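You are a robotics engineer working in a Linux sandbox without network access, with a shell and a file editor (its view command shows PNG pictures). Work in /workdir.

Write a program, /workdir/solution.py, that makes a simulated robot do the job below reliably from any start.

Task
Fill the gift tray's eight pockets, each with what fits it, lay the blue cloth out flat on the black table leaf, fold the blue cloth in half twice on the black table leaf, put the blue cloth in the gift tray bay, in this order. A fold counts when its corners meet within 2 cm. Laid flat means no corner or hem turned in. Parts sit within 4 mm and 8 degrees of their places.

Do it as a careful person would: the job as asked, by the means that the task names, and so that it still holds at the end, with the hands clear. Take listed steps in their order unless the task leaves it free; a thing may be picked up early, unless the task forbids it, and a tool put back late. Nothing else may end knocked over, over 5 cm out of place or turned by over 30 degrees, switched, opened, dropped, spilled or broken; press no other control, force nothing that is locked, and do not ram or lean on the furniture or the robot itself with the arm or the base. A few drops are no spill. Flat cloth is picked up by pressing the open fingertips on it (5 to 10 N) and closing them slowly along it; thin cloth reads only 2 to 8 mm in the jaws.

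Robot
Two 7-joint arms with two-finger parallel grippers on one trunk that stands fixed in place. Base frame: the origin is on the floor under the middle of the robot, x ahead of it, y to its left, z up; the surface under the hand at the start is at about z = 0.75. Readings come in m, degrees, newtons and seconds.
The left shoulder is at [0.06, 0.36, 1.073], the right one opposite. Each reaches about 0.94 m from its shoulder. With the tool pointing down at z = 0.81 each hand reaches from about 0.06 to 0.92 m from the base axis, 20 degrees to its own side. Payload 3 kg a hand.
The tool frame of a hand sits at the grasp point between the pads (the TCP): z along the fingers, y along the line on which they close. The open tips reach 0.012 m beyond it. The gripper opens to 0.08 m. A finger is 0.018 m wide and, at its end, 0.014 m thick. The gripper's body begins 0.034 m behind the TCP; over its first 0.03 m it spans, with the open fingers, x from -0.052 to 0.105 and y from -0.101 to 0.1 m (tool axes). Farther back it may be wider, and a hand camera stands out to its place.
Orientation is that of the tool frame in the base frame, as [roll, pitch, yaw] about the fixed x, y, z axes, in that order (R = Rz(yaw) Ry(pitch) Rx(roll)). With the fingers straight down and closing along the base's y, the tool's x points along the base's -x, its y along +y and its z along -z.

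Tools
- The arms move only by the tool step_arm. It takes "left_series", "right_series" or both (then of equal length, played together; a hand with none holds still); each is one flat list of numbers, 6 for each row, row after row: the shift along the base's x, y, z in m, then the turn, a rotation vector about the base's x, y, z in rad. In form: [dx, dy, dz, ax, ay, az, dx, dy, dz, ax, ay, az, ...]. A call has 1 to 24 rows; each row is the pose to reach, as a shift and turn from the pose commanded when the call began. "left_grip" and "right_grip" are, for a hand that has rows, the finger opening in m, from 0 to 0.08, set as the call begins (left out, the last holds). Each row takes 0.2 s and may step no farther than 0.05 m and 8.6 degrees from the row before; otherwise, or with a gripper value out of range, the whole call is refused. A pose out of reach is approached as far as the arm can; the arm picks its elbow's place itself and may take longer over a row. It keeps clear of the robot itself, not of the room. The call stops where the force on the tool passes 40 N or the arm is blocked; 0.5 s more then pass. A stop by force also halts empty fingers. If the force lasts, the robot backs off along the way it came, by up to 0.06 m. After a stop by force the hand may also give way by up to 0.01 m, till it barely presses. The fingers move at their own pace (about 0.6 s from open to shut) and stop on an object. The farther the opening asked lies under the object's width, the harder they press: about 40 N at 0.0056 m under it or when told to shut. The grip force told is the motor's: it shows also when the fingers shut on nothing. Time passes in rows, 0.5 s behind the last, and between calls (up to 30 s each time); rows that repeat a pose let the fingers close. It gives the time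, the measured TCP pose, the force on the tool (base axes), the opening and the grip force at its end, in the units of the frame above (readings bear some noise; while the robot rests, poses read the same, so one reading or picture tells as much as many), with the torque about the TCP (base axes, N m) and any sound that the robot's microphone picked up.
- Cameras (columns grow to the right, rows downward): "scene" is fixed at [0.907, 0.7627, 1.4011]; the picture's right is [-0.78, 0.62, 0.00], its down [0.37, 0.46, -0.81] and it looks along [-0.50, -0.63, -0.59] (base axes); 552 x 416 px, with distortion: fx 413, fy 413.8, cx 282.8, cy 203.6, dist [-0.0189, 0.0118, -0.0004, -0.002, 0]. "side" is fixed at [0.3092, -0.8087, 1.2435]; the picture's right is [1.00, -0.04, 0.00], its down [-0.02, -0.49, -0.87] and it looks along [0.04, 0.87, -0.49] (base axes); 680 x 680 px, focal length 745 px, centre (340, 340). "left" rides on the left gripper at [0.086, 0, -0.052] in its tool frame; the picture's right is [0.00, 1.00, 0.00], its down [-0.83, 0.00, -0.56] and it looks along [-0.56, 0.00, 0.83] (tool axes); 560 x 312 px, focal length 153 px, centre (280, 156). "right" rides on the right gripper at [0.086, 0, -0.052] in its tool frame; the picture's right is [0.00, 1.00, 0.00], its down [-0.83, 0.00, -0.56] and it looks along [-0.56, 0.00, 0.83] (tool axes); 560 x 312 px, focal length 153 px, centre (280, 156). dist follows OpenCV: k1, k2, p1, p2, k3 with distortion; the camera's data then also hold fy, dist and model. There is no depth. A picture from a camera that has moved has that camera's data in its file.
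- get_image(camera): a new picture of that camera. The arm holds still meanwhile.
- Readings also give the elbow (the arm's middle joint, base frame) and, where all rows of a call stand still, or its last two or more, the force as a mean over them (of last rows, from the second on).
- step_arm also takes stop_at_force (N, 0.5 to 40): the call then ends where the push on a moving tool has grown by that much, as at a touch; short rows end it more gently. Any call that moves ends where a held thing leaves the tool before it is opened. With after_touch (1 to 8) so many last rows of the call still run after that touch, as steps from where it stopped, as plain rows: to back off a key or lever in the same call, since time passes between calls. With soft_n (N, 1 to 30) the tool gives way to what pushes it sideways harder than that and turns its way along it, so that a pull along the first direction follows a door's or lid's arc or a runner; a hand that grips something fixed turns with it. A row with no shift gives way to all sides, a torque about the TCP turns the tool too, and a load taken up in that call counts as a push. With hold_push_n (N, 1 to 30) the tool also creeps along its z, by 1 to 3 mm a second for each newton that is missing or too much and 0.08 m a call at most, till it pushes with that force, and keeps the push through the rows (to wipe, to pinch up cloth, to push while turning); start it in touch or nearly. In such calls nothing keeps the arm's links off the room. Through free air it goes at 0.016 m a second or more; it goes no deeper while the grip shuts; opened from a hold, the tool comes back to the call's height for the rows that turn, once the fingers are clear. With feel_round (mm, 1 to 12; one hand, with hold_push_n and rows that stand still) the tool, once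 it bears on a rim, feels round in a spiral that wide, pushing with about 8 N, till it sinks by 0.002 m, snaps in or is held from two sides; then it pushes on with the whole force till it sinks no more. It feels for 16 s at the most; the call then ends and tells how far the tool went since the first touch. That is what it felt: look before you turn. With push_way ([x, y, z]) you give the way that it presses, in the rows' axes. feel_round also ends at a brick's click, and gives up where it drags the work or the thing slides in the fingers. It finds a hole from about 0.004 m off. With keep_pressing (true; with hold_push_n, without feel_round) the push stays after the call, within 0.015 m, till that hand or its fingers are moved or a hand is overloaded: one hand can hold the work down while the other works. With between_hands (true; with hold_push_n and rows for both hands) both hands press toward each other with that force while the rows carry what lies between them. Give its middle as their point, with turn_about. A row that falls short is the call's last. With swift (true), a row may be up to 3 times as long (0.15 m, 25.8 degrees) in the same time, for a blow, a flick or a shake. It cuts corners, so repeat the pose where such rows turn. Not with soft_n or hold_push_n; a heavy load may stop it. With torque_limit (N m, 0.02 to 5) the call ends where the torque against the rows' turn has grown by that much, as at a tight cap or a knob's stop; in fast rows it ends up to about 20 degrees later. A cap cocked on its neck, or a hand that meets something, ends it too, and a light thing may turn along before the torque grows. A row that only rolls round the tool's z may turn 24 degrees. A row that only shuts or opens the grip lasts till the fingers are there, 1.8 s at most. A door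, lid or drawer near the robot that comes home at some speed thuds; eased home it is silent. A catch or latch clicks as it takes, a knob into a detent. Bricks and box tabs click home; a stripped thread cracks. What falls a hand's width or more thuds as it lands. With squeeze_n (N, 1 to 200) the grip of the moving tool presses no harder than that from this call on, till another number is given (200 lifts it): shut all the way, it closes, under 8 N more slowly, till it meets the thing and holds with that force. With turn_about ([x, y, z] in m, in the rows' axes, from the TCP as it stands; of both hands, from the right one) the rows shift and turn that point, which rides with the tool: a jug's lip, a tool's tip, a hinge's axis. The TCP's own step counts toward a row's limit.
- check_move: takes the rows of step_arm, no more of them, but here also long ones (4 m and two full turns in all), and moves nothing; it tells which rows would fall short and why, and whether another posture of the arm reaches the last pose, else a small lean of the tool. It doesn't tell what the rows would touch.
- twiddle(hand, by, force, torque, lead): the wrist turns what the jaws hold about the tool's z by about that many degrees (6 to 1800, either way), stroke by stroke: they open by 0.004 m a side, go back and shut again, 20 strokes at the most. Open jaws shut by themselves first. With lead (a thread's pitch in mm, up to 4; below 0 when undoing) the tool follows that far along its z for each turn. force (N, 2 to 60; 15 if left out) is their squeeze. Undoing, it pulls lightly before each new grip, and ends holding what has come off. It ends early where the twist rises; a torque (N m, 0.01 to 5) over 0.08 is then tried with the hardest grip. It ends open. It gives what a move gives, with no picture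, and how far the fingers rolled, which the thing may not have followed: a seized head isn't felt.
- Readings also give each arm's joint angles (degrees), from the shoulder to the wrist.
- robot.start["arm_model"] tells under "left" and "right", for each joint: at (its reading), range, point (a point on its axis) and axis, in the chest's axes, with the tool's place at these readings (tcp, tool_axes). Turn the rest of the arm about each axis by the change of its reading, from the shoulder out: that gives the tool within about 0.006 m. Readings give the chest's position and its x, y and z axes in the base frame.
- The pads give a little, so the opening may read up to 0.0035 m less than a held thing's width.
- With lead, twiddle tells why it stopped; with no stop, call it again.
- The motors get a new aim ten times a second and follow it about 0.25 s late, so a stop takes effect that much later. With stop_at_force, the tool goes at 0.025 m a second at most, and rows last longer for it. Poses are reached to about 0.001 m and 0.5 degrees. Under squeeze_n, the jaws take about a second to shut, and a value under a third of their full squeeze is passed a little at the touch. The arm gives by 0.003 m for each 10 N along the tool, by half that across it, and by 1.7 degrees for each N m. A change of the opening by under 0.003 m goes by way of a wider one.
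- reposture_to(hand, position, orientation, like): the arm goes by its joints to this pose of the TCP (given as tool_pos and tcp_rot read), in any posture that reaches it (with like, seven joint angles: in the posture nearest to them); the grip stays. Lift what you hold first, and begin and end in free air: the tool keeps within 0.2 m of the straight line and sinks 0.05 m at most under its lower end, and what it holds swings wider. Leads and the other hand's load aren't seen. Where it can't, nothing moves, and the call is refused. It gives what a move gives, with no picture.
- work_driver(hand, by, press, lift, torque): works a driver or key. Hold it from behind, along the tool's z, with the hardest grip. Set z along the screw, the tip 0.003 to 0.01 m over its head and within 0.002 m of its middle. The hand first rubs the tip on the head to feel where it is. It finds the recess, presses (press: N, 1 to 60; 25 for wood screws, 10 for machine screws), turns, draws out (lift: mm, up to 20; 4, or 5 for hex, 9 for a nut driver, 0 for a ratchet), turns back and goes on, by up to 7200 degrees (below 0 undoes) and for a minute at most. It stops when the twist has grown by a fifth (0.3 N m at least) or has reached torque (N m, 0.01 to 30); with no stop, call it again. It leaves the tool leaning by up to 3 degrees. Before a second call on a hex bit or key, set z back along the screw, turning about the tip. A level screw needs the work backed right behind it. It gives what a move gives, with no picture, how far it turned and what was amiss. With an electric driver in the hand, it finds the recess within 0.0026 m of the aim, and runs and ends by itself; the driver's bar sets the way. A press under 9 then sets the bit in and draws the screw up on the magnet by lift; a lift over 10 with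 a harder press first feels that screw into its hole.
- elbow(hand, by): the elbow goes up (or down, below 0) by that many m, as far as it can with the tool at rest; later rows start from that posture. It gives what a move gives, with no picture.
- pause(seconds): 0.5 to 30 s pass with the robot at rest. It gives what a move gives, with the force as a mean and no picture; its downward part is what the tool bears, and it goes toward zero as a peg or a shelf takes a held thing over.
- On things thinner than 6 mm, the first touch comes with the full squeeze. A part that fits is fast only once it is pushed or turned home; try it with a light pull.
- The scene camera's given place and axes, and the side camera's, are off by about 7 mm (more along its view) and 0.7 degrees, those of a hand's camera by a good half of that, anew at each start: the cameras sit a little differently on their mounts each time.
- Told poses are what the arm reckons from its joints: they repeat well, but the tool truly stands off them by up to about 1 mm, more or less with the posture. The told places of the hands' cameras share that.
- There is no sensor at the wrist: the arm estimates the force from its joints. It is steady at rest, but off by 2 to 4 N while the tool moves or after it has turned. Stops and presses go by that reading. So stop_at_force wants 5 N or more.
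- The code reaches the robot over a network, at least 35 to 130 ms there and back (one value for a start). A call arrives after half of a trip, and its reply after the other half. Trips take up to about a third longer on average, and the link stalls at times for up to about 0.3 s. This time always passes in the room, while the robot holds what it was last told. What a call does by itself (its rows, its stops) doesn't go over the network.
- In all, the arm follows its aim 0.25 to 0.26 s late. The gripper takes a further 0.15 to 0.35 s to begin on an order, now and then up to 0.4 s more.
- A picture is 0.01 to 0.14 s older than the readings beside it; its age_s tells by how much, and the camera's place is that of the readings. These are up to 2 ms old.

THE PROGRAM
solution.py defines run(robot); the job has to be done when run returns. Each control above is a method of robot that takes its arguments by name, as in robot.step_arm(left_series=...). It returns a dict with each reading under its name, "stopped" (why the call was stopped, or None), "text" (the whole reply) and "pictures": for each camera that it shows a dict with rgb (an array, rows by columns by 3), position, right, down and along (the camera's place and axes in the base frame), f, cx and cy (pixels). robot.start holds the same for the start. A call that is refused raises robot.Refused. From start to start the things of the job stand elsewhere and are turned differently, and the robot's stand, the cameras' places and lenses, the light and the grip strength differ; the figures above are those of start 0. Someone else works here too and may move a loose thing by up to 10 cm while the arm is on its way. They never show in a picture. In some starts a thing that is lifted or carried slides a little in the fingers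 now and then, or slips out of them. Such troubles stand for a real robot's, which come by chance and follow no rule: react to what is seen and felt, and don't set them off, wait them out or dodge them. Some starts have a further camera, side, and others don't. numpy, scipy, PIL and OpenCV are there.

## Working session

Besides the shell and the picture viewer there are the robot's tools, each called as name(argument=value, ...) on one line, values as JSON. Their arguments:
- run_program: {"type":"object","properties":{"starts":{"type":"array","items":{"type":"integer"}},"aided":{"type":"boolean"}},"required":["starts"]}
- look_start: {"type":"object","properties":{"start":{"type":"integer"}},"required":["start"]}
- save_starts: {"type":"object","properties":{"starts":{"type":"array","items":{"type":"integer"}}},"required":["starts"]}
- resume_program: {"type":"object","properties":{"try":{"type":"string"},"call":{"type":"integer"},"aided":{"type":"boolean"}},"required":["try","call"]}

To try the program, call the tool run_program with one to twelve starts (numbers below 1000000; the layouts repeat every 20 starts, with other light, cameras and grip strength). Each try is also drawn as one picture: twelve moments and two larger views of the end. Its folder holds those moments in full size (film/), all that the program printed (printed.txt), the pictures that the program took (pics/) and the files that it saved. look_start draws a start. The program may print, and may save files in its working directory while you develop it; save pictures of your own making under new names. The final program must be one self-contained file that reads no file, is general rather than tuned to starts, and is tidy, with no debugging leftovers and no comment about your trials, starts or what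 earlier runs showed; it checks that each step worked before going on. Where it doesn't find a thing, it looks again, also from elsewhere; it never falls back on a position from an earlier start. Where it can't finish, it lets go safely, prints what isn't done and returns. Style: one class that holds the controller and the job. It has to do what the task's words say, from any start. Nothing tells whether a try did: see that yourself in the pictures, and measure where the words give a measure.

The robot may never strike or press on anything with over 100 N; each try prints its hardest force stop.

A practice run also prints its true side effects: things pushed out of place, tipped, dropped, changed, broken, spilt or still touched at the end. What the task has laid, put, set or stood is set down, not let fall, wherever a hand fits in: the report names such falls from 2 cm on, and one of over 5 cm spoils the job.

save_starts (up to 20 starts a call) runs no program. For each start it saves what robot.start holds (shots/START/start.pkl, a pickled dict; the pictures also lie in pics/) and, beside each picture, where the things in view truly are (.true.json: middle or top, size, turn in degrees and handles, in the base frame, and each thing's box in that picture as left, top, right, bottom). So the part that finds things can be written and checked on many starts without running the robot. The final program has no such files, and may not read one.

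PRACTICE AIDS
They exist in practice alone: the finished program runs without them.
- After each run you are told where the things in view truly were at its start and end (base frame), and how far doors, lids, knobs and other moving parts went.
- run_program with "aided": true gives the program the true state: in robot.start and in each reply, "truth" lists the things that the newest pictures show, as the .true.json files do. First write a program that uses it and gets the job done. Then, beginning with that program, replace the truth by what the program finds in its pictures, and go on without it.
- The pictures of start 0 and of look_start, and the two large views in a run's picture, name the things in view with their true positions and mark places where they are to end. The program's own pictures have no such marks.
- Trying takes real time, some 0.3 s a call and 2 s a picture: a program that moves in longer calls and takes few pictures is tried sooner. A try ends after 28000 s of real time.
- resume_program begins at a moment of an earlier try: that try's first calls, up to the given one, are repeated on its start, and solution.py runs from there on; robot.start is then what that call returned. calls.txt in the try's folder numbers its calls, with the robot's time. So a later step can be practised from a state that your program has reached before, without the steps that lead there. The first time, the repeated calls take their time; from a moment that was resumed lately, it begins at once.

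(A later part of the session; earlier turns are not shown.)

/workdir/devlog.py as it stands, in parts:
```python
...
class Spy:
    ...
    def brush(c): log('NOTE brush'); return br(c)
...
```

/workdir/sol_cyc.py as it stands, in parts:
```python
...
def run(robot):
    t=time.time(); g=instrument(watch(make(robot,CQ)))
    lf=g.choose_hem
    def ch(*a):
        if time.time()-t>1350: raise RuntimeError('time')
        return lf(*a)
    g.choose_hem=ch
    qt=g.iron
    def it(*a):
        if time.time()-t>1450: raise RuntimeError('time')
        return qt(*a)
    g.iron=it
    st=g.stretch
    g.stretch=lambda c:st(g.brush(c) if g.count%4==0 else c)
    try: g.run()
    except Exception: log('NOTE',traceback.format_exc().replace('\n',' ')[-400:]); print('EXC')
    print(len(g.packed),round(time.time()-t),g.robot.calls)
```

```bash
cd /workdir && sed -n 850,1200p core.py
```

```text
    def cooler_than_foam(self, view):
        """The pale pixels that are bluer than the foam."""
        tint = view.rgb[..., 2] / np.maximum(view.rgb[..., 0], 0.1)
        foam = self.shade(view, [self.to_base(self.tray, self.box((-FOAM_X, FOAM_X), FOAM_Y, (FOAM_TOP,)))]) > self.shade(view)
        foam &= self.likeness(view, ((10, 70), (0.02, 0.35), (1.5, 2))) > 0.5
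        return self.likeness(view, ((0, 360), (0, 0.3), (1.2, 2))) * (foam.any() and tint > 1.1 * np.median(tint[foam]))

    def seated(self, name, view):
        """Whether the view from above shows the part in its pocket."""
        part = PARTS[name]
        for turn in (0, 180) if part.nose else (0,):
            seat = self.seat(name, turn)
            pose, share = self.fit_part(name, [view], seat, (0.005, 0.005, 0, 5, 0), FOAM_TOP - TRAY_FLOOR, reaches=(2,))
            patch, z = self.grid(seat[:2], (0.016, 0.016), 0.002), seat[2] + part.body[2]
            colour = self.likeness(view, np.add(part.colour, ((-8, 8), (-0.04, 0), (0, 0))))
            if name == "hook box":
                colour = self.likeness(view, ((90, 375), (0, 0.45), (1.2, 2)))
            if name == "screw vial":
                colour = self.cooler_than_foam(view)
            around = ndimage.distance_transform_edt(self.shade(view, self.solids(name, pose)) == self.shade(view))
            astride = name == "hook box" and self.likeness(view, part.colour)[(around > 1) & (around < 6)].mean() > 0.02
            if (share > 0.5 and self.chart(view, colour, patch, z).mean() > 0.3 and not astride
                    and np.linalg.norm((pose - seat)[:2]) < 0.0035 and abs(pose[3] - seat[3]) < 6
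                    and self.point_nose(name, seat, view)[3] == seat[3]):
                return True
        return False

    def set_upright(self, name):
        """Shuts the fingertips gently on the top edge of a part that may have tilted in its pocket."""
        part, seat = PARTS[name], self.seat(name)
        for jaws in part.jaws:
            width = part.body[1 - jaws // 90]
            top = np.r_[seat[:2], seat[2] + part.body[2] + TIP - 0.003]
            pose = min((self.hand_pose("right", top, seat[3] + jaws + half) for half in (0, 180)), key=lambda at: self.strain("right", at))
            self.travel({"right": pose + HOVER / 3}, grip=width + 0.022)
            if self.lower("right", pose, step=0.004, stop_at_force=6):
                self.go("right", grip=0, squeeze_n=7)
                self.go("right", grip=width + 0.01)

    def check_pockets(self, names):
        """Looks down on the foam and notes which of these parts sit in their pockets."""
        self.make_room("right")
        doubted, unsettled = set(names), set(self.packed)
        self.packed |= doubted
        for aside in (0, 0.025, -0.025):
            spot = self.to_base(self.tray, (0, np.mean(FOAM_Y), 0)) + [-0.03, aside, 0]
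            self.travel({"right": self.lookout("right", spot, 0.175)}, grip=0.08, rest=1)
            view = self.look("right")
            pose = self.spot_tray(view, self.tray)
            if pose is None or self.fit_tray([view], pose, reaches=(2,))[1] < 0.55:
                self.find_tray()
                continue
            self.tray = pose
            doubted = {name for name in doubted if not self.seated(name, view)}
            if not doubted:
                break
            for name in doubted & unsettled:
                self.set_upright(name)
            unsettled = set()
        self.packed -= doubted

    def pack(self, name):
        """One try at bringing the part nearer to its pocket or into it."""
        grip = self.pick(name)
        if not grip:
            return
        del self.seen[name]
        if grip.seat is not None and (self.insert(name, grip) or self.empty(grip.hand)):
            self.check_pockets([name])
        elif not self.empty(grip.hand):
            self.set_down(name, grip)

    def fill_pockets(self):
        """Packs each part that is not in its pocket, till one look at the tray shows them all there."""
        surveys = 0
        for _ in range(3):
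            for name, _ in product(PARTS, range(8)):
                if name not in self.packed and name not in self.seen:
                    self.survey(surveys)
                    surveys += 1
                if name not in self.packed and name in self.seen:
                    self.pack(name)
            self.check_pockets(PARTS)
            self.seen = {}
            if len(self.packed) == len(PARTS):
                return
        raise RuntimeError("no pocket holds the " + " or the ".join(name for name in PARTS if name not in self.packed))

    # ------------------------------------------------------------------ seeing the cloth

    def cloth_mask(self, view, spots, z=TABLE + 0.002):
        """The spots that the cloth covers on the leaf, as the view shows it."""
        blue = self.chart(view, view.rgb[..., 2] - view.rgb[..., 0], spots, z)
        sure = self.chart(view, self.likeness(view, CLOTH_COLOUR), spots, z) > 0.5
        tray = self.to_base(self.tray, self.box(*np.outer(TRAY / 2 + 0.002, (-1, 1)), (0, TRAY_RIM)))
        free = self.chart(view, self.shade(view, [tray]), spots, z) < 0.5
        sure &= free & (self.outside(spots, self.leaf, LEAF) < 0)
        if not sure.any():
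            return sure
        return self.blob(free & (blue > 0.45 * np.median(blue[sure])), sure)

    @staticmethod
    def blob(mask, zone):
        """The piece of a mask that covers most of the zone, with its holes filled."""
        blobs, count = ndimage.label(ndimage.binary_opening(mask, iterations=2))
        return ndimage.binary_fill_holes(blobs == np.bincount(blobs[zone], minlength=count + 2)[1:].argmax() + 1)

    def trace(self, mask, spots):
        """The shape in a map of 1 mm cells: its area, middle, outline (anticlockwise) and tips, and the rectangle
        round it: centre, size (the shorter side first) and yaw (of the shorter side)."""
        contour = max(cv2.findContours(mask.astype(np.uint8), cv2.RETR_EXTERNAL, cv2.CHAIN_APPROX_NONE)[0], key=len)
        ring = ndimage.gaussian_filter1d(spots[contour[:, 0, 1], contour[:, 0, 0]], 1, axis=0, mode="wrap")
        outline = self.along(ring, 0.001)[0]
        centre, size, yaw = cv2.minAreaRect((outline * 1000).astype(np.float32))
        return Record(mask=mask, spots=spots, area=mask.sum() * 1e-6, middle=spots[mask].mean(0), outline=outline,
                      tips=self.tips(outline), centre=np.array(centre) / 1000, size=np.sort(size) / 1000,
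                      yaw=yaw + 90 * (size[0] > size[1]))

    def tips(self, outline):
        """The points of an outline that may be corners, each with how blunt and crooked it is."""
        ahead, behind = np.roll(outline, -14, 0) - outline, np.roll(outline, 14, 0) - outline
        angles = (self.bearing(behind.T) - self.bearing(ahead.T)) % 360
        tips = []
        for index in np.flatnonzero((angles < 135) & (angles == ndimage.minimum_filter1d(angles, 29, mode="wrap"))):
            arms = [outline.take(index + way * np.arange(5, 27), 0, mode="wrap") for way in (1, -1)]
            lines = [np.polyfit(np.arange(len(arm)), arm, 1) for arm in arms]
            ways = [slope / np.linalg.norm(slope) for slope, _ in lines]
            angle = (self.bearing(ways[1]) - self.bearing(ways[0])) % 360
            if 25 < angle < 135:
                place = lines[0][1] + ways[0] * np.linalg.solve(np.c_[ways[0], -ways[1]], lines[1][1] - lines[0][1])[0]
                blunt = np.linalg.norm(outline - place, axis=1).min()
                crooked = sum(np.std(arm @ [-way[1], way[0]]) for arm, way in zip(arms, ways))
                inward = self.bearing(ways[0] + ways[1])
                radius = blunt / (1 / np.sin(np.radians(angle / 2)) - 1)
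                faults = (angle - 92) / 10, (78 - angle) / 20, (radius - 0.007) / 0.003, (crooked - 0.0005) / 0.0004
                tips.append(Record(index=index, place=place + max(0, blunt - 0.002) * self.heading(inward), angle=angle,
                                   inward=inward, doubt=np.maximum(faults, 0).sum()))
        for outward in (-120, -60, 60, 120):
            index = (outline @ self.heading(outward)).argmax()
            if all(np.linalg.norm(tip.place - outline[index]) > 0.03 for tip in tips):
                tips.append(Record(index=index, place=outline[index], angle=135, inward=outward + 180, doubt=6))
        return tips

    def corners(self, cloth, ahead):
        """Where the sides of a nearly rectangular cloth meet: ahead right, ahead left, behind left, behind right."""
        lines = []
        for side in self.wrap(cloth.yaw, ahead, 90) + np.arange(-90, 270, 90):
            out, along = self.heading(side), self.heading(side + 90)
            across, depth = (cloth.outline - cloth.centre) @ along, (cloth.outline - cloth.centre) @ out
            own = (depth > depth.max() - 0.025) & (np.abs(across) < across.max() - 0.018)
            slope, level = np.polyfit(across[own], depth[own], 1)
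            lines.append(np.r_[out - slope * along, level])
        meetings = np.stack([lines, np.roll(lines, -1, 0)], 1)
        return cloth.centre + np.linalg.solve(meetings[..., :2], meetings[..., 2:])[..., 0]

    def find_tip(self, cloth, place, inward):
        """The tip of the cloth that is most like one expected at that place."""
        return min(cloth.tips, key=lambda tip: (np.linalg.norm(tip.place - place) / 0.015 + min(tip.doubt, 4) / 2
                                                + abs(self.wrap(tip.inward - inward)) / 30))

    @staticmethod
    def fills(cloth, least, most, share):
        """Whether the cloth's shape is a rectangle of a size between these two."""
        return bool((cloth.size > least).all() and (cloth.size < most).all() and cloth.area > share * cloth.size.prod())

    @staticmethod
    def is_spread(cloth):
        return cloth.area > 0.78 * CLOTH ** 2 and cloth.size[1] < CLOTH + 0.025

    @staticmethod
    def shows_corners(cloth, reach):
        return sum(tip.doubt < 3.3 and np.linalg.norm(tip.place - cloth.centre) > reach for tip in cloth.tips) == 4

    def is_flat(self, cloth):
        return (self.shows_corners(cloth, 0.66 * CLOTH) and cloth.area > 0.94 * CLOTH ** 2
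                and self.fills(cloth, CLOTH - 0.009, CLOTH + 0.016, 0.92))

    def is_strip(self, cloth):
        return self.fills(cloth, (CLOTH / 2 - 0.01, CLOTH - 0.01), (CLOTH / 2 + 0.01, CLOTH + 0.014), 0.9)

    def is_square(self, cloth, slack=0.0):
        return self.fills(cloth, CLOTH / 2 - 0.012, CLOTH / 2 + 0.011 + slack, 0.92 - 20 * slack)

    def see_cloth(self):
        """Looks down on the cloth, searching the leaf for it if need be, and returns its shape."""
        self.make_room("right")
        places = [self.cloth_at] + [self.leaf + [0, y] for y in (0, 0.3, -0.3)]
        for _ in range(7):
            if not places:
                break
            place = places.pop(0)
            self.travel({"right": self.lookout("right", place, 0.32)}, grip=0.08, rest=1)
            self.straighten("right")
            spots = self.grid((self.leaf[0], place[1]), (0.5, 0.8), 0.001)
            mask = self.cloth_mask(self.look("right"), spots)
            if mask.sum() > 4000:
                cloth = self.trace(mask, spots)
                self.cloth_at = cloth.middle
                if np.linalg.norm(cloth.middle - place) < 0.06:
                    return cloth
                places.insert(0, cloth.middle)
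        raise RuntimeError("the blue cloth was not found")

    # ------------------------------------------------------------------ holding the cloth

    def level(self, hands, z, **options):
        return self.move({hand: [self.at_height(self.pose[hand], z)] for hand in hands}, **options)

    def stay(self, hands, **options):
        return self.move({hand: [self.pose[hand]] for hand in hands}, **options)

    def press(self, poses, opening, push):
        """Sets the fingertips on the cloth at these poses and presses them down."""
        if not self.travel({hand: self.at_height(pose, TOUCH + 0.05) for hand, pose in poses.items()}, grip=opening):
            return False
        self.level(poses, TOUCH + 0.006, step=0.005, stop_at_force=10)
        for _ in range(3):
            self.stay(poses, rest=3, hold_push_n=push)
            if all(abs(self.reading[hand + "_force"][2] - push) < 3 for hand in poses):
                break
        return all(np.linalg.norm((self.pose[hand] - pose)[:3]) < 0.02 for hand, pose in poses.items())

    def pinch(self, poses, opening):
        """Pinches the cloth up at these poses. If a hand stays empty, all let go again."""
        if self.press(poses, opening, 7):
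            self.stay(poses, rest=1, hold_push_n=7, grip=0, squeeze_n=7.5)
            self.stay(poses, rest=1, hold_push_n=4, grip=0, squeeze_n=30)
            if self.has_cloth(poses):
                return True
            self.smooth_out(poses, opening)
        self.level(poses, TRAVEL, step=0.02)
        return False

    def has_cloth(self, hands):
        return all(0.0007 < self.gap(hand) < 0.014 for hand in hands)

    def let_go(self, hands):
        """Eases the fingers apart, and opens them wider once their tips are off the cloth."""
        self.stay(hands, grip=0.016)
        self.move({hand: [self.pose[hand] + HOVER / 4] for hand in hands}, grip=0.045, rest=2)
        self.level(hands, TRAVEL, step=0.02)
        return True

    def press_crease(self, hold):
        """Lets go of a crease, tips it over ahead with the finger behind it, and presses it flat."""
        self.stay(hold.hands, grip=0.02)
        start, ahead = hold.station, self.heading(hold.station[3] - 90)
        self.carry(hold, *(np.r_[start[:2] + far * ahead, TOUCH + z, start[3]] for far, z in ((0.02, 0.013), (0.03, 0.006))), step=0.008)
        self.stay(hold.hands, rest=3, hold_push_n=7)
        self.level(hold.hands, TRAVEL, step=0.02)
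        return True

    def smooth_out(self, hands, opening=0.042, draw=0.0):
        """Lets go by opening the fingers while they press, which undoes the pleat, and draws the cloth ahead."""
        self.stay(hands, rest=2, hold_push_n=5)
        self.stay(hands, rest=1, hold_push_n=5, grip=opening)
        if draw:
            self.move({hand: [self.pose[hand] + [draw, 0, 0, 0, 0]] for hand in hands}, step=0.006, hold_push_n=5)
        self.level(hands, TRAVEL, step=0.02)
        return True

    def abreast(self, hold, station):
        """The poses of the holding hands, back to back about a station (x, y, z, bearing from right to left)."""
        bearing = station[3]
        return {hand: np.r_[station[:2] + SIDE[hand] * hold.span / 2 * self.heading(bearing), station[2],
                            (bearing - 180, hold.lean) if hand == "left" else (bearing, 0)] for hand in hold.hands}

    def carry(self, hold, *stations, step=0.02, **options):
        """Takes the hands through these stations. Tells whether they got there with the cloth."""
        way = []
        for station in stations:
            turns = int(abs(station[3] - hold.station[3]) / 7) + 2
            way += [self.abreast(hold, at) for at in np.linspace(hold.station, station, turns)[1:]]
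            hold.station = np.array(station, float)
        if self.move({hand: [poses[hand] for poses in way] for hand in hold.hands}, step=step, **options):
            return self.has_cloth(hold.hands)
        hold.station[:3] = np.mean([self.pose[hand][:3] for hand in hold.hands], 0)
        return False

    def lift(self, hold):
        x, y, z, bearing = hold.station
        return self.carry(hold, (x, y, max(z, TOUCH + hold.hang - 0.02), bearing), step=0.015)

    def slope(self, hold, end, bearing):
        """The stations of a landing that begins gently, so that the hanging cloth comes to trail behind the hands."""
        steps = ((0.22, hold.hang + 0.035), (0.21, hold.hang + 0.012), (0.13, hold.hang - 0.01), (0.09, hold.hang - 0.03),
                 (0.03, SKIM), (0, hold.low))
        return [np.r_[end - back * self.heading(bearing - 90), TOUCH + z, bearing] for back, z in steps]

    def swing_down(self, hold, *slopes):
        """Lifts the cloth and lands it along the first of these slopes that the arms can follow at ease."""
        stations = min(slopes, key=lambda slope: round(max(self.strain(hand, pose) for station in slope
                                                           for hand, pose in self.abreast(hold, station).items()), 1))
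        self.lift(hold)
        self.carry(hold, self.at_height(hold.station, stations[0][2] + 0.03), stations[0] + [0, 0, 0.03, 0], rest=4)
        return self.has_cloth(hold.hands) and self.carry(hold, *stations)

    def draw_on(self, hold, end):
        """Lowers the hanging cloth in front of the leaf and draws it on over the edge, which irons it.
        Close to the robot there is room for the hem alone."""
        edge, shoulder, skim = self.leaf[0] - LEAF[0] / 2, self.shoulder("left"), TOUCH + SKIM
        x = edge - np.clip((edge - STAND) / 4, 0.02, 0.035)
        y = min(end[1], shoulder[1] - 0.11 - np.sqrt(max(0, 0.27 ** 2 - (x - shoulder[0]) ** 2)))
        way = (x, y, skim, 90), (edge, y, skim, 90), (edge + 0.045, (y + end[1]) / 2, skim, 90)
        if x < STAND + 0.05:
            way = (x, y, TOUCH + 0.205, 90), (x + 0.06, y, TOUCH + 0.15, 90), (*(end - [0.05, 0]), skim, 90)
        return (self.lift(hold) and self.carry(hold, (x, y, TOUCH + hold.hang + 0.03, 90), rest=2)
                and self.carry(hold, *way, (*end, skim, 90)))

    def put_back(self):
        """Sets the cloth down on the leaf if a hand still holds it."""
        hands = [hand for hand in HANDS if self.has_cloth([hand])]
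        if not hands:
            return
        self.cloth_at = self.spot
        self.level(HANDS, TABLE + 0.37, step=0.03)
        back = self.spot[0] - np.mean([self.pose[hand][0] for hand in hands])
        self.move({hand: [self.pose[hand] + [back, 0, 0, 0, 0]] for hand in HANDS}, step=0.03)
        hand = hands[-1]
        self.stay(set(HANDS) - {hand}, grip=0.04)
        self.make_room(hand)
        way = [np.r_[self.spot + [0, 0.07 + y * SIDE[hand]], z, -45 * SIDE[hand], 0]
               for y, z in ((-0.17, TABLE + 0.37), (-0.17, TABLE + 0.33), (0.15, TOUCH + SKIM), (0.18, TOUCH + 0.006))]
        if self.go(hand, *way, step=0.025) or self.pose[hand][0] > self.leaf[0] - 0.1:
            self.go(hand, self.at_height(self.pose[hand], TOUCH + 0.006), stop_at_force=10)
            self.smooth_out([hand])

    # ------------------------------------------------------------------ laying the cloth flat

    def choose_hem(self, cloth, ironed):
        """The two tips that most likely end one hem, for the left and the right hand. A side that is ironed lies best."""
        choices = []
        for right, left in permutations(cloth.tips, 2):
            length = (left.index - right.index) % len(cloth.outline) * 0.001
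            chord = left.place - right.place
            span = chord + CORNER_INSET * (self.heading(left.inward) - self.heading(right.inward))
            cost = min(right.doubt, 4) + min(left.doubt, 4) + self.chance.uniform(0, 0.8)
            cost += np.interp(length, (0.26, 0.3, 0.5), (0, 2.5, 6))
            cost += np.interp(np.linalg.norm(chord), (0.27, 0.31), (0, 6))
            cost += np.interp(np.linalg.norm(span), (0.08, 0.11, 0.125, 0.17), (12, 8, 1.5, 0))
            cost -= sum(8 * ((left.place + right.place) / 2 - cloth.middle) @ self.heading(side) for side in ironed[:1])
            choices.append((cost, left, right))
        return min(choices, key=lambda choice: choice[0])[1:]

    def slide(self, cloth, *way):
        """Presses on the cloth and takes it along a way of (place of its middle, turn). Returns its shape afterward."""
        depth = 0.001 * ndimage.distance_transform_edt(cloth.mask) - np.linalg.norm(cloth.spots - cloth.middle, axis=2) / 2
        pivot = cloth.spots.reshape(-1, 2)[depth.argmax()]
        hand = "left" if pivot[1] > 0.12 and self.strain("left", np.r_[pivot, TRAVEL, -45, 0]) < 0.3 else "right"
        turn = way[-1][1]
        yaw = self.wrap(-turn, self.bearing(self.spot - self.shoulder(hand)[:2]) - 45 * SIDE[hand] - turn / 2, 180)
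```

```bash
cd /workdir && sed -n 1200,1545p core.py
```

```text
        yaw = self.wrap(-turn, self.bearing(self.spot - self.shoulder(hand)[:2]) - 45 * SIDE[hand] - turn / 2, 180)
        self.make_room(hand)
        if self.press({hand: np.r_[pivot, TOUCH, yaw, 0]}, np.clip(max(cloth.size[0] - 0.09, 2 * depth.max() - 0.06), 0.03, 0.08), 6):
            self.go(hand, *(np.r_[self.to_base(np.r_[place, self.pose[hand][2], to, 0], np.r_[pivot - cloth.middle, 0]), yaw + to, 0]
                            for place, to in way), step=0.01, hold_push_n=7)
        self.level([hand], TRAVEL, step=0.02)
        self.cloth_at = self.pose[hand][:2]
        return self.see_cloth()

    def arrange(self, cloth, tips):
        """Turns and slides the cloth till the two tips lie abreast on the far side of the work spot. Returns them, or None."""
        goal = self.spot + [CLOTH / 2 - 0.025, 0]
        for _ in range(4):
            left, right = (tip.place for tip in tips)
            turn, middle = self.wrap(90 - self.bearing(left - right)), (left + right) / 2
            if abs(turn) < 25 and np.linalg.norm(middle - goal) < 0.08 and max(left[0], right[0]) < goal[0] + 0.035:
                return tips
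            turned = self.axes(np.r_[0, 0, 0, turn, 0])[:2, :2]
            way = [(self.spot + CLEAR, 0), (self.spot + CLEAR, turn)] if abs(turn) > 25 else []
            before, cloth = cloth, self.slide(cloth, *way, (goal - turned @ (middle - cloth.middle), turn))
            tips = [self.find_tip(cloth, cloth.middle + turned @ (tip.place - before.middle), tip.inward + turn) for tip in tips]
        return None

    def stroke(self, right, left, *ways):
        """Presses on the flat cloth at two places and takes them through each (middle, turn, more span) together."""
        hold = Record(hands=HANDS, span=np.linalg.norm(left - right), lean=0)
        span, bearing = hold.span, self.bearing(left - right)
        if self.press(self.abreast(hold, np.r_[(left + right) / 2, TOUCH, bearing]), 0.02, 5):
            way = []
            for middle, turn, more in ways:
                hold.span = span + more
                way.append(self.abreast(hold, np.r_[middle, TOUCH, bearing + turn]))
            self.move({hand: [self.at_height(poses[hand], self.pose[hand][2]) for poses in way] for hand in HANDS},
                      step=0.015 if len(way) > 1 else 0.004, hold_push_n=5)
        self.level(HANDS, TRAVEL, step=0.02)
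        self.cloth_at = ways[-1][0]
        return self.see_cloth()

    def quarter_turn(self, cloth, turn):
        """Turns the spread cloth by about 90 degrees either way, with a hand near each end of a diagonal."""
        start = self.wrap(cloth.yaw + 45, 90 - turn / 2, 90)
        reach = 0.11 * self.heading(np.clip(start, 40, 140))
        return self.stroke(cloth.middle - reach, cloth.middle + reach, *((self.spot + CLEAR, to, 0) for to in np.linspace(0, turn, 14)))

    def iron(self, cloth):
        """Slides the near side of the cloth out over the leaf's edge and back, which draws it flat."""
        turn = self.wrap(-cloth.yaw, 0, 90)
        out = np.array([self.leaf[0] - LEAF[0] / 2 + 0.035, self.spot[1]])
        return self.slide(cloth, (self.spot, turn), (out, turn), (out, turn), (out, turn), (self.spot + [0.01, 0], turn))

    def brush(self, cloth):
        """If a corner is turned up, holds the cloth down with one hand, and lays the corner over with the other."""
        corner = max(self.corners(cloth, 0), key=lambda place: np.linalg.norm(cloth.outline - place, axis=1).min())
        way = self.heading(self.bearing(corner - cloth.centre))
        crease = ((cloth.outline - cloth.centre) @ way).max()
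        if np.linalg.norm(corner - cloth.centre) < crease + 0.008:
            return cloth
        hand = "left" if way[1] > 0 else "right"
        cloth = self.slide(cloth, (self.spot - 0.05 * way, 0))
        station = np.r_[cloth.centre, TOUCH, self.bearing(SIDE[hand] * way)]
        if self.press(self.abreast(Record(hands=HANDS, span=0.18, lean=0), station), 0.004, 5):
            self.level([hand], TOUCH + 0.003)
            self.stay([OTHER[hand]], rest=2, hold_push_n=8, keep_pressing=True)
            self.go(hand, self.pose[hand] + np.r_[(crease - 0.086) * way, 0, 0, 0], step=0.006)
            self.stay([hand], rest=4, hold_push_n=7)
        self.level(HANDS, TRAVEL, step=0.02, grip=0.02)
        return self.see_cloth()

    def take_hem(self, cloth, tips, opening):
        """Pinches both tips, deeper and wider each time that a hand stays empty. Returns the hold, or None."""
        for deeper, wider in ((0, 0), (0.008, 0.008), (0, 0.024)):
            tips = self.arrange(cloth, tips)
            if not tips:
                break
            left, right = (tip.place + (CORNER_INSET + deeper) * self.heading(tip.inward) for tip in tips)
            station = np.r_[(left + right) / 2, TOUCH, min(self.bearing(left - right), 110)]
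            hold = Record(hands=HANDS, span=max(np.linalg.norm(left - right), 0.135), lean=0, hang=CLOTH, station=station)
            if self.pinch(self.line_up(hold, opening), opening + wider):
                return hold
            cloth = self.see_cloth()
            tips = [self.find_tip(cloth, tip.place, tip.inward) for tip in tips]
        return None

    def drape(self, cloth, tips, opening):
        """Lifts the cloth by two tips, draws it taut between them and lays it out on the work spot.
        Opposite corners, which stay slack, are no use."""
        hold = self.take_hem(cloth, tips, opening)
        if not (hold and self.lift(hold) and self.carry(hold, np.r_[self.spot, hold.station[2] + 0.04, 90])):
            return False
        hold.span = CLOTH
        slack = self.carry(hold, hold.station, step=0.004, stop_at_force=6)
        if slack and max(tip.doubt for tip in tips) < 3:
            return False
        hold.span = self.pose["left"][1] - self.pose["right"][1] - 0.008
        end, self.cloth_at = self.spot + [0.085, 0], self.spot
        if not self.draw_on(hold, end):
            return False
        self.level(HANDS, TOUCH + 0.002, step=0.006)
        return self.smooth_out(HANDS, draw=0.02)

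    def worst_side(self, cloth, ironed):
        """The way that the side of a nearly flat cloth faces where the most is missing, sparing those ironed already."""
        gaps = cloth.spots[~cloth.mask & (self.outside(cloth.spots, cloth.centre, cloth.size, cloth.yaw) < 0)] - cloth.centre
        missing = {}
        for side, size in zip(cloth.yaw + np.arange(0, 360, 90), np.tile(cloth.size, 2)):
            area = (gaps @ self.heading(side) > size / 2 - 0.04).sum() * 1e-6 + max(0, CLOTH + 0.003 - size) * CLOTH / 2
            missing[side] = area / 4 ** sum(abs(self.wrap(side - done)) < 45 for done in ironed)
        return max(missing, key=missing.get)

    def lay_flat(self):
        """Drapes the cloth by one hem after another, then irons what is still turned in. Returns its shape.
        Cloth that stays doubled is pinched narrowly, which takes the top ply alone."""
        cloth, ironed, stalled = self.see_cloth(), [], 0
        for _ in range(ROUNDS):
            if self.is_flat(cloth):
                return cloth
            if len(ironed) < 4 and self.is_spread(cloth):
                turn = self.wrap(180 - self.worst_side(cloth, ironed))
                for _ in range(round(abs(turn) / 90)):
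                    cloth = self.quarter_turn(cloth, 90 * np.sign(turn))
                ironed = [side + turn for side in ironed] + [180]
                for smooth, least in ((self.iron, 0), (self.brush, 0.92), (self.stretch, 0.91)):
                    if self.is_spread(cloth) and cloth.area > least * CLOTH ** 2 and not self.is_flat(cloth):
                        cloth = smooth(cloth)
            else:
                area = cloth.area
                if not self.drape(cloth, self.choose_hem(cloth, ironed), 0.028 if stalled % 3 else 0.04):
                    self.put_back()
                cloth, ironed = self.see_cloth(), [180]
                stalled = stalled + 1 if cloth.area < min(1.1 * area, 0.6 * CLOTH ** 2) else 0
        raise RuntimeError("the cloth does not lie flat")

    # ------------------------------------------------------------------ folding and packing the cloth

    def line_up(self, hold, opening):
        """Returns the poses for a pinch at the hold's station. Hands that come close line up apart and close in above it."""
        above = self.at_height(hold.station, TRAVEL)
        if hold.span < 0.18:
            self.travel(self.abreast(Record(**{**vars(hold), "span": 0.24}), above), grip=opening)
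            self.move({hand: [pose] for hand, pose in self.abreast(hold, above).items()}, step=0.015)
        return self.abreast(hold, hold.station)

    def nip(self, hands):
        """Shuts the fingers gently, then firmly. Tells whether they hold a clean pleat."""
        for squeeze in (7.5, 30):
            self.stay(hands, grip=0, squeeze_n=squeeze)
        return self.has_cloth(hands)

    def take_middle(self, poses):
        """Pinches the strip's closed edge and lifts it till both plies stand in a ridge for the hand at the hems."""
        if not self.pinch({"left": poses["left"]}, 0.035):
            return False
        for lift in (0.03, 0.045, 0.06):
            self.go("right", self.at_height(poses["right"], TOUCH + lift / 2), grip=0.07)
            self.level(["left"], TOUCH + lift, step=0.005, rest=2)
            self.level(["left"], TOUCH + 0.016, step=0.005, rest=1)
            self.level(["right"], TOUCH + 0.007, step=0.004)
            if self.nip(["right"]) and max(map(self.gap, HANDS)) < 0.006:
                return True
            self.stay(["right"], grip=0.07)
        self.level(["left"], TOUCH + 0.002, step=0.005)
        return not self.smooth_out(["left"])

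    def corner_tips(self, cloth):
        return np.array([self.find_tip(cloth, place, self.bearing(cloth.middle - place)).place for place in self.corners(cloth, 0)])

    def stretch(self, cloth):
        """Strokes the flat cloth out along its shorter diagonal till it lies smooth and square. Returns its shape."""
        for _ in range(4):
            corners = self.corner_tips(cloth)
            right, left = min(corners[[0, 2]], corners[[3, 1]], key=lambda ends: np.linalg.norm(ends[1] - ends[0]))
            length = np.linalg.norm(left - right)
            if length > DIAGONAL - 0.0015 or not self.shows_corners(cloth, 0.6 * CLOTH):
                break
            inset = 0.045 * (left - right) / length
            cloth = self.stroke(right + inset, left - inset, ((left + right) / 2, 0, DIAGONAL + 0.002 - length))
        return cloth

    def fold_once(self, cloth):
        """Lifts the flat cloth by its middle line and lays it down doubled, aslant for the next fold."""
        corners = self.corner_tips(cloth)
        bearing = self.bearing((-1, 1, 1, -1) @ corners)
        hold = Record(hands=HANDS, span=CLOTH - 0.045, lean=0, hang=0.11, low=0.012, station=np.r_[corners.mean(0), TOUCH, bearing])
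        slopes = [self.slope(hold, self.spot + [0.03, y], 135) for y in (0.08, 0.06, 0.04, 0.02)]
        return self.pinch(self.abreast(hold, hold.station), 0.033) and self.swing_down(hold, *slopes) and self.press_crease(hold)

    def fold_again(self, strip):
        """Lifts both plies of the strip by its middle and lays it down doubled, with the new crease ahead."""
        corners = self.corners(strip, -45)
        bearing = self.bearing(corners[0] - corners[3]) + 90
        middle = corners[::3].mean(0) + 0.06 * self.heading(bearing)
        hold = Record(hands=HANDS, span=0.102, lean=-16, hang=0.11, low=0.008, station=np.r_[middle, TOUCH, bearing])
        done = self.take_middle(self.line_up(hold, 0.04)) and self.land(hold) and self.let_go(HANDS)
        if not any(self.has_cloth([hand]) for hand in HANDS):
            self.level(HANDS, TRAVEL)
            hold.span = 0.24
            self.carry(hold, self.at_height(hold.station, TRAVEL))
        return done

    def land(self, hold):
        end = np.array([max(self.spot[0] + 0.06, STAND + 0.27), self.spot[1]])
        return self.swing_down(hold, self.slope(hold, end - [0, 0.05], 90), self.slope(hold, end, 120))

    def fold(self):
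        """Lays the cloth flat and folds it twice, afresh if a fold comes out crooked. Returns its shape."""
        for _ in range(5):
            cloth = self.stretch(self.lay_flat())
            for step, was, wanted in ((self.fold_once, self.is_flat, self.is_strip), (self.fold_again, self.is_strip, self.is_square)):
                for _ in range(3):
                    if was(cloth):
                        if not step(cloth):
                            self.put_back()
                        cloth = self.see_cloth()
                if not wanted(cloth):
                    break
            else:
                return cloth
        raise RuntimeError("the folds came out crooked")

    def take_folded(self, cloth, apex):
        """Slides the folded cloth up to the tray and grips the corner where its creases meet, which now points that way.
        The fingertips sweep in from both sides just over the leaf, so that the plies keep their places."""
        middle, way, rim = self.way_in()
        start = middle + (rim - 0.11) * self.heading(way) - 0.06 * self.heading(way + 90)
        start[0] = max(start[0], self.leaf[0] - 0.085)
        apex = self.wrap(cloth.yaw + 45, apex, 90)
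        cloth = self.slide(cloth, (cloth.middle, 0), (start, way + 18 - apex))
        corner = self.corners(cloth, way - 27)[1]
        apex = self.bearing(corner - cloth.middle)
        if self.travel({"right": np.r_[corner - APEX_INSET * self.heading(apex), TOUCH + 0.015, apex, 0]}, grip=0.06):
            self.level(["right"], TOUCH + 0.001, step=0.005, stop_at_force=10)
            self.level(["right"], TOUCH - 0.005, step=0.0005, stop_at_force=5)
            self.level(["right"], self.measured("right")[0][2] + 0.0006)
            if self.nip(["right"]):
                return True
        return not self.let_go(["right"])

    def way_in(self):
        """The bay's middle, the bearing of the way to it from the work spot, and where that way crosses the tray's rim."""
        middle, way = self.to_base(self.tray, (0, BAY_Y, 0))[:2], self.wrap(self.tray[3], -90, 90)
        return middle, way, ((self.tray_corners() - middle) @ self.heading(way)).min()

    def tow(self):
        """Draws the folded cloth by its corner over the rim and into the bay. It never hangs, so no ply drops out."""
        middle, way, rim = self.way_in()
        high, end = 0.035 if rim > -0.12 else 0.05, CLOTH / 4 - APEX_INSET / np.sqrt(2)
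        poses = [self.at_height(self.pose["right"], TOUCH + high)]
        for far, aside, z, turn in ((0, -0.025, high, 32), (end - 0.01, end - 0.04, high - 0.015, 45), (end, end, TRAY_FLOOR + 0.004, 45)):
            spot = middle + far * self.heading(way) + aside * self.heading(way + 90)
            poses.append(np.r_[self.in_reach("right", spot, 0.29), TOUCH + z, way + turn, 0])
        return all(self.lower("right", pose, step=0.012) and self.has_cloth(["right"]) for pose in poses)

    def tray_corners(self):
        return self.to_base(self.tray, self.box(*np.outer(TRAY / 2, (-1, 1)), (0,)))[:, :2]

    def choose_spot(self):
        """The spot on the leaf for the work on the cloth: before the robot, and clear of the tray."""
        self.spot = self.cloth_at = np.array([self.leaf[0] - 0.02, max(0, self.tray_corners()[:, 1].max() + CLOTH / 2 + 0.04)])

    def see_bay(self):
        """Looks down on the tray. Returns spots round the bay, and how bright blue they are."""
        self.make_room("right")
        for _ in range(3):
            self.travel({"right": self.lookout("right", self.to_base(self.tray, (0, BAY_Y / 2, 0)), 0.24)}, grip=0.08, rest=1)
            view = self.look("right")
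            pose = self.spot_tray(view, self.tray)
            if pose is not None and self.fit_tray([view], pose, reaches=(2,))[1] > 0.5:
                self.tray = pose
                spots = self.grid(self.way_in()[0], (0.36, 0.5), 0.001)
                blue = view.rgb[..., 1] * (self.likeness(view, CLOTH_COLOUR) + self.likeness(view, TRAY_COLOUR) > 0.5)
                return spots, self.chart(view, blue, spots, TABLE + TRAY_FLOOR + 0.004)
            self.find_tray()
        raise RuntimeError("the gift tray's bay was not found")

    def settle_in_bay(self, bare):
        """Slides the cloth in if it lies over the bay's rim. Tells whether it lies in the bay with its folds intact;
        if it does not, it is taken back to the work spot."""
        for tries_left in (2, 1, 0):
            spots, shades = self.see_bay()
            middle = self.way_in()[0]
            covered = self.blob(shades > 1.3 * bare, self.outside(spots, self.tray, TRAY, self.tray[3]) < 0)
            if covered.sum() < 4000:
                return False
            cloth = self.trace(covered, spots)
            inside = np.mean(self.outside(spots[covered], middle, BAY, self.tray[3]) < 0.003)
            if inside > 0.99 and self.is_square(cloth, 0.003):
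                return True
            start = self.hand_pose("right", np.r_[self.in_reach("right", cloth.middle, 0.28), TOUCH + 0.012], 0)
            if not (tries_left and 0.6 < inside <= 0.99):
                break
            if self.press({"right": start}, 0.04, 5):
                self.go("right", self.pose["right"] + np.r_[middle - cloth.middle, 0, self.wrap(self.tray[3] - cloth.yaw, 0, 90), 0],
                        step=0.005, hold_push_n=5)
            self.level(["right"], TRAVEL)
        any(self.pinch({"right": start}, opening) for opening in (0.04, 0.05, 0.06))
        self.put_back()
        return False

    def pack_cloth(self):
        """Folds the cloth and lays it in the bay, afresh if it comes undone on the way."""
        self.choose_spot()
        spots, shades = self.see_bay()
        bare, cloth = np.median(shades[self.outside(spots, self.way_in()[0], BAY, self.tray[3]) < -0.01]), None
        for _ in range(6):
            if cloth is None or not self.is_square(cloth):
                cloth, apex = self.fold(), 60
            if self.take_folded(cloth, apex):
                self.tow()
                self.let_go(["right"])
            self.cloth_at, apex = self.pose["right"][:2] + [0, 0.07], self.pose["right"][3]
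            if self.settle_in_bay(bare):
                return
            cloth = self.see_cloth()
        raise RuntimeError("the cloth could not be laid in the bay")

    # ------------------------------------------------------------------ the job

    def stand_clear(self):
        """Sets down whatever is still held and takes the hands aside."""
        self.put_back()
        for hand in HANDS:
            if self.reading[hand + "_finger_force"] > 5 and not self.empty(hand):
                self.level([hand], TOUCH, step=0.01, stop_at_force=8)
                self.go(hand, grip=self.gap(hand) + 0.01)
            self.park(hand)

    def run(self):
        steps = [("filling the pockets", (self.find_leaf_and_tray, self.calibrate_right, self.fill_pockets)),
                 ("laying the cloth flat, folding it and putting it in the bay", (self.pack_cloth,)),
                 ("the last look at the pockets", (self.fill_pockets,))]
        try:
            while steps:
                for action in steps[0][1]:
                    action()
                print("Done:", steps.pop(0)[0])
        except (RuntimeError, self.robot.Refused) as trouble:
            print(f"Not done: {'; '.join(name for name, _ in steps)} ({trouble})")
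        with suppress(self.robot.Refused):
            self.stand_clear()


def run(robot):
    GiftTrayPacker(robot).run()
```

```bash
cd /workdir && cat devlog.py; cat fs.py; cat lg.py; cat hp.py; cat off.py
```

```text
import pickle, time, numpy as np, functools, traceback
import core
from core import *
np.set_printoptions(precision=4,suppress=True,linewidth=200)
LOG=None
def log(*a):
    global LOG
    LOG=LOG or open('log.txt','w'); print(*a,file=LOG,flush=True)
def short(x):
    if isinstance(x,Record): return f'v{x.n}' if hasattr(x,'rgb') else 'cloth' if hasattr(x,'outline') else '{'+', '.join(f'{k}={short(v)}' for k,v in vars(x).items())+'}'
    if isinstance(x,np.ndarray): return str(np.round(x,4).tolist()) if x.size<13 else f'arr{x.shape}'
    if isinstance(x,(list,tuple)): return '('+', '.join(map(short,x[:8]))+')'
    if isinstance(x,dict): return '{'+', '.join(f'{k}:{short(v)}' for k,v in x.items())+'}'
    if isinstance(x,(float,np.floating)): return f'{x:.4g}'
    return str(x)
class Spy:
    def __init__(s,r): s.r=r; s.n=0; s.calls=0; s.last={}; s.T={t['name']:t for t in r.start.get('truth',[])}; s.g=None; s.Refused=r.Refused; s.start=r.start
    def __getattr__(s,k):
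        f=getattr(s.r,k)
        def call(**a):
            r=f(**a); s.calls+=1
            if k=='get_image':
                s.T.update({t['name']:t for t in r.get('truth',[])})
                pickle.dump({**r,'last':s.last,'state':s.g and {k:v for k,v in vars(s.g).items() if k in('mount','leaf','tray','packed','pose','spot')}},open(f'p{s.n:03d}.pkl','wb')); s.n+=1
            elif 'left_tool_pos' in r:
                s.last={k:v for k,v in r.items() if k not in('truth','text','pictures')}
                hs=[h for h in HANDS if h+'_series' in a or a.get('hand')==h]
                log('      .',s.calls,r['clock'],*[f"{h[0]} {r[h+'_tool_pos']} F{r[h+'_force']} g{r[h+'_finger_gap']}" for h in hs],{k:v for k,v in a.items() if 'series' not in k} or '',('STOP '+str(r['stopped'])) if r['stopped'] else '',' '.join(l for l in r['text'].split('\n') if 'short' in l or 'reach' in l)[:300],{k:v for k,v in r.items() if not k.startswith(('left','right','chest')) and k not in('text','truth','pictures','clock','stopped')} or '')
            return r
        return call
QUIET='wrap heading bearing axes tool_turn to_base to_own at_height box shoulder hand_pose strain measured gap move send go travel settle in_reach lookout park make_room look camera project shade likeness bare grid chart outside contrast body nose solids along part_outline tray_outline find_edges fit near_bottle seat holding_pose grip_strain clutter grips seats carried run unit'.split()
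def make(robot,quiet=()):
    spy=Spy(robot); g=GiftTrayPacker(spy); spy.g=g; g.depth=0
    look=g.look
    def lk(h): v=look(h); v.n=spy.n-1; return v
    g.look=lk
    def wrapf(k,f):
        def w(*a,**kw):
            g.depth+=1
            try: r=f(*a,**kw)
            finally: g.depth-=1
            if not(k=='spot_part' and r[1]<0.3): log(' '*g.depth+k,short(a),'->',short(r),f'@{spy.calls}')
            return r
        return w
    for k in dir(GiftTrayPacker):
        if k[0]!='_' and k.islower() and k not in QUIET and k not in quiet: setattr(g,k,wrapf(k,getattr(g,k)))
    return g
def resume(robot,run,**k):
    import glob
    g=make(robot,quiet=CQ); f=sorted(glob.glob(f'/workdir/runs/{run}*/p[0-9]*.pkl'))[-1]; d=pickle.load(open(f,'rb')); st=d['state']
    for key in('mount','leaf','tray'): setattr(g,key,st[key])
    g.packed=set(PARTS); g.cloth_at=g.leaf.copy()
    for h in HANDS:
        p,R=g.measured(h); y,l,_=Rotation.from_matrix(R.as_matrix()*[-1,1,-1]).as_euler('ZYX',degrees=True); g.pose[h]=g.hand_pose(h,p,y,l)
    return watch(g)
CQ='stay level tips trace cloth_mask has_cloth abreast fills corner_pose lift slope is_spread way_in blob'.split()
def watch(g):
    see=g.see_cloth
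    def sc(label=''):
        c=see(); t=g.robot.T.get('blue cloth')
        if t:
            q=np.array(t['own_corners']); c.Q=q[:,:2]; I=lambda a:str((np.array(a)*1e3).round().astype(int).tolist()).replace(' ','')
            kind='FLAT' if GiftTrayPacker.is_flat(g,c) else 'STRIP' if GiftTrayPacker.is_strip(g,c) else 'SQUARE' if GiftTrayPacker.is_square(g,c) else '?'
            D=np.linalg.norm(q[:,None]-q,axis=2); sides=D[range(4),[1,2,3,0]]
            if D.max()<.05: o=q-q.mean(0); x=['s',I(o[:,0]),'t',I(o[:,1]),'z',I(q[:,2]-.75),'MAX',I(D.max())]
            elif np.sort(sides)[1]<.03 and c.size[1]>.22:
                y=g.wrap(c.yaw,45,180); o=g.to_own(np.r_[c.centre,.75,y,0],q); x=['s',I(o[:,0]),'t',I(o[:,1]),'z',I(o[:,2])]
            else: x=[I(sides),I([D[0,2],D[1,3]]),*[f"{np.linalg.norm(c.Q-p.place,axis=1).argmin() if np.linalg.norm(c.Q-p.place,axis=1).min()<.012 else '-'}:{p.doubt:.1f}" for p in c.tips if p.doubt<5]]
            log('see' if getattr(g,'quiet_see',0) else 'SEE',g.robot.n-1,label+kind,f'@{g.robot.calls}',t['lies_open'],round(c.area/.0625,2) if c.area>.02 else f'a{c.area*1e4:.0f}',I(c.size),round(c.area/c.size.prod(),2),f"z{(t['top_z']-.75)*1e3:.0f}",*x)
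        return c
    g.see_cloth=sc
    ch=g.choose_hem
    def choose(c,last):
        l,r=ch(c,last); N=lambda p:np.linalg.norm(c.Q-p.place,axis=1).argmin() if np.linalg.norm(c.Q-p.place,axis=1).min()<.012 else '-'
        if hasattr(c,'Q'): log('NOTE hem',N(l),N(r))
        return l,r
    g.choose_hem=choose
    th=g.take_hem
    def take(*a):
        g.quiet_see=True; h=th(*a); g.quiet_see=False
        if h: log('NOTE held',round(h.span,3),[g.gap(x) for x in HANDS],f'@{g.robot.calls}')
        return h
    g.take_hem=take
    ir=g.iron
    def iron(c):
        log('NOTE iron'); return ir(c)
    g.iron=iron
    qt=g.quarter_turn
    def q(*a): log('NOTE quarter'); return qt(*a)
    g.quarter_turn=q
    for k in 'fold_once fold_again take_folded'.split():
        def w(*a,f=getattr(g,k),k=k,**kw): log('NOTE',k); return f(*a,**kw)
        setattr(g,k,w)
    for k in 'pinch take_hem carry find_tip'.split():
        def w(*a,f=getattr(g,k),k=k,**kw):
            r=f(*a,**kw)
            if not r and not(k=='carry' and (a[0].span==.24 or 'stop_at_force' in kw or kw.get('step')==.008)): log('NOTE no',k,f'@{g.robot.calls}',[g.gap(h) for h in HANDS],(g.reading['stopped'] or g.reading['text'].replace('\n',' '))[:120] if k=='carry' else '')
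            return r
        setattr(g,k,w)
    return g

def probe(g,label,cams=('right',)):
    for cam in cams: g.look(cam)
    t=g.robot.T['blue cloth']; q=np.array(t['own_corners']); hs=[h for h in HANDS if g.gap(h)<.015] or ['right']
    m=np.mean([g.measured(h)[0] for h in hs],0); o=g.to_own(np.r_[m[:2],TABLE,g.pose['right'][3]-90,0],q)*1e3
    log('NOTE',label,g.robot.n-1,f'@{g.robot.calls}',[round(g.gap(h)*1e4) for h in hs],*[str(a).replace(' ','') for a in o.T.round().astype(int).tolist()],round((m[2]-TOUCH)*1e3))
def instrument(g):
    import os
    ld,lg,nip,br=g.land,g.let_go,g.nip,g.brush; H=[]
    def land(h):
        log('NOTE gaps',[round(g.gap(h)*1e4) for h in HANDS])
        probe(g,'pinched'); x,y,z,b=h.station; g.carry(h,(x,y,TOUCH+.15,b),step=.015,rest=2); probe(g,'hang'); r=ld(h); probe(g,'landed'); H[:]=[h]*r; return r
    def let(hs):
        if not H or len(hs)<2: return lg(hs)
        h=H.pop(); g.count+=1; v='AB'[g.count%2]; log('NOTE variant',v)
        return lg(hs) if v=='A' else g.press_crease(h)
    def np_(hs):
        if g.gap('left')<.014: probe(g,'ridge')
        return nip(hs)
    def brush(c): log('NOTE brush'); return br(c)
    g.land,g.let_go,g.nip,g.brush=land,let,np_,brush; g.count=os.urandom(1)[0]
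    tf,sb,blob=g.take_folded,g.settle_in_bay,g.blob
    def tfo(*c):
        h=tf(*c); log('NOTE apex',round(g.gap('right')*1e4)); return h
    def bl(m,z):
        r=blob(m,z)
        if r.shape==g.grid((0,0),(.36,.5),.001).shape[:2] and r.sum()>4000:
            S=g.grid(g.way_in()[0],(.36,.5),.001); c=g.trace(r,S)
            t=g.robot.T['blue cloth']; q=np.array(t['own_corners']); D=np.linalg.norm(q[:,None]-q,axis=2).max()
            log('NOTE bay',g.robot.n-1,f'@{g.robot.calls}',((g.to_own(g.tray,t['centre'])-[0,BAY_Y,0])*1e3).round()[:2],f'y{g.wrap(c.yaw-g.tray[3],0,90):.0f}',(c.size*1e3).round(),f'a{c.area*1e4:.0f} in{100*np.mean(g.outside(S[r],g.way_in()[0],BAY,g.tray[3])<.003):.0f}','MAX',round(D*1e3),'x')
        return r
    g.take_folded,g.blob=tfo,bl
    return g
import sys,glob,re
for d in sorted(glob.glob(f'runs/{sys.argv[1]}*')):
    out=[]; pre=''
    for l in open(d+'/log.txt'):
        if not l.startswith(('SEE','NOTE')): continue
        l=l.strip()
        if 'NOTE hem' in l: pre+='D'; continue
        if 'NOTE brush' in l: pre+='b'; continue
        if 'NOTE quarter' in l: pre+='q'; continue
        if 'NOTE no ' in l and pre: pre+='('+l[8]+l.split()[3]+')'; continue
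        if 'NOTE iron' in l: pre+='i'; continue
        if re.match('NOTE (fold_|take_folded|held|up25)',l) and len(sys.argv)<3 or re.match('NOTE (fold_|take_folded|held)',l): continue
        l=re.sub(r'^(NOTE|SEE) ','',l); l=re.sub(r' [0-3-]:\d\.\d','',l); w=l.split()
        if w[1]=='?' and 'MAX' not in l and ' t ' not in l and pre: pre+=w[4].lstrip('0'); continue
        if w[1]=='FLAT': pre=re.sub(r'F\[.{7}\]$','F',pre)+'F'+w[-1]; continue
        if pre: out.append('\n  '+pre); pre=''
        if w[1]=='STRIP': l=f'{w[0]}{w[2]} '+' '.join(w[8:12])
        elif w[0] in('pinched','regrip','up25','landed'): l=f'{w[0][:3]}{w[1]} '+w[-4]
        elif w[0]=='ridge': l='r'+w[1]
        elif w[0]=='hang': l='hang'+w[-2]
        elif w[0]=='variant': l='v'+w[1]
        elif w[0]=='bay': l=re.sub(r' +',' ',' '.join(w[:-1])).replace('.','')
        elif w[1] in('SQUARE','?'): l=f'{w[0]}{w[2]} {w[1][0]}{w[5]} {w[7]} '+re.sub(r' z \[.*\]','',' '.join(w[8:]))
        if w[0]=='bay' and not out: continue
        out.append(l[:130])
    print('==',d[5:],' | '.join(out),pre)
import sys,glob,re
# compact log window: run first_call last_call [regex]
d=glob.glob(f'runs/{sys.argv[1]}*')[0]; a,b=int(sys.argv[2]),int(sys.argv[3]); n=0; out=[]
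for l in open(d+'/log.txt'):
    m=re.match(r' +\. (\d+) ',l) or re.search(r'@(\d+)',l)
    if m: n=int(m.group(1))
    if a<=n<=b and 'generator' not in l and (len(sys.argv)<5 or re.search(sys.argv[4],l)):
        l=re.sub(r'pose=.*sight=[-0-9.e]*','',l); l=re.sub(r"stopped in row|the force on the tool changed.*|\{'stops so far.*|\(the readings.*|; the commanded.*|'","",l)
        out.append(re.sub(r'\b0\.','.',l.strip()).replace(', ',',')[:170])
print('\n'.join(out[:45]))
import sys; sys.path.insert(0,'/workdir')
from off import *
ims=[]
for a in sys.argv[2:]:
    r,ids=a.split(':')
    for i in map(int,ids.split(',')):
        g,v=restore(r,i); im=np.ascontiguousarray(v.raw[:280,30:530]); cv2.putText(im,f'{r[-2:]}:{i} {v.hand}',(3,15),0,.5,(255,255,0)); ims.append(cv2.resize(im,None,fx=.9,fy=.9,interpolation=cv2.INTER_AREA))
grid(ims,int(sys.argv[1]))
import build
from tools_a import *
from core import *
np.set_printoptions(precision=4,suppress=True,linewidth=200)
class Fake:
    def pause(s,**k): return s.last
    def get_image(s,camera): return {'pictures':{camera:s.pic}}
def make(run):
    f=Fake(); f.last=load(run,0)[3]; return GiftTrayPacker(f)
def view(g,run,i):
    n,p,T,l=load(run,i); g.robot.pic=p; g.reading=l; v=g.look(n); v.T=T; v.raw=p['rgb']; return v
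def tpose(t):
    n=t['name']; p=np.r_[t['centre'][:2],t['foot_top_z'][0],t['yaw'],0]
    if n in PARTS and PARTS[n].nose: p[:2]-=GiftTrayPacker.heading(p[3])*PARTS[n].nose[0]/2
    return p
def err(n,p,t):
    d=p-tpose(t); k=1 if n not in PARTS or PARTS[n].nose else PARTS[n].turns
    return np.r_[d[:3]*1000,GiftTrayPacker.wrap(d[3],0,360/k) if k else 0].round(1)
def restore(run,i):
    run=glob.glob(f'runs/{run}*')[0][5:]; g=make(run); st=pickle.load(open(f'runs/{run}/p{i:03d}.pkl','rb'))['state']; vars(g).update(st); return g,view(g,run,i)
def crop(v,u,w=140,h=140,k=3): return cv2.resize(cv2.getRectSubPix(v.raw,(w,h),tuple(map(float,u))),None,fx=k,fy=k,interpolation=cv2.INTER_CUBIC)
```

```bash
cd /workdir && python3 - <<'E'
s=open('devlog.py').read()
s=s.replace("g.land,g.let_go,g.nip,g.brush=land,let,np_,brush;","g.brush=brush;")
open('devlog.py','w').write(s)
s=open('sol_cyc.py').read()
s=s.replace("1350","2300").replace("1450","2450").replace("    st=g.stretch\n    g.stretch=lambda c:st(g.brush(c) if g.count%4==0 else c)\n","")
open('sol_cyc.py','w').write(s)
E
cp sol_cyc.py solution.py; cat solution.py; cp -r src tmp/src_108; df -h /workdir | tail -1
```

```text
import sys; sys.path.insert(0,'/workdir')
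from devlog import *
def run(robot):
    t=time.time(); g=instrument(watch(make(robot,CQ)))
    lf=g.choose_hem
    def ch(*a):
        if time.time()-t>2300: raise RuntimeError('time')
        return lf(*a)
    g.choose_hem=ch
    qt=g.iron
    def it(*a):
        if time.time()-t>2450: raise RuntimeError('time')
        return qt(*a)
    g.iron=it
    try: g.run()
    except Exception: log('NOTE',traceback.format_exc().replace('\n',' ')[-400:]); print('EXC')
    print(len(g.packed),round(time.time()-t),g.robot.calls)
/dev/vda        252G   11G   71G  14% /
```

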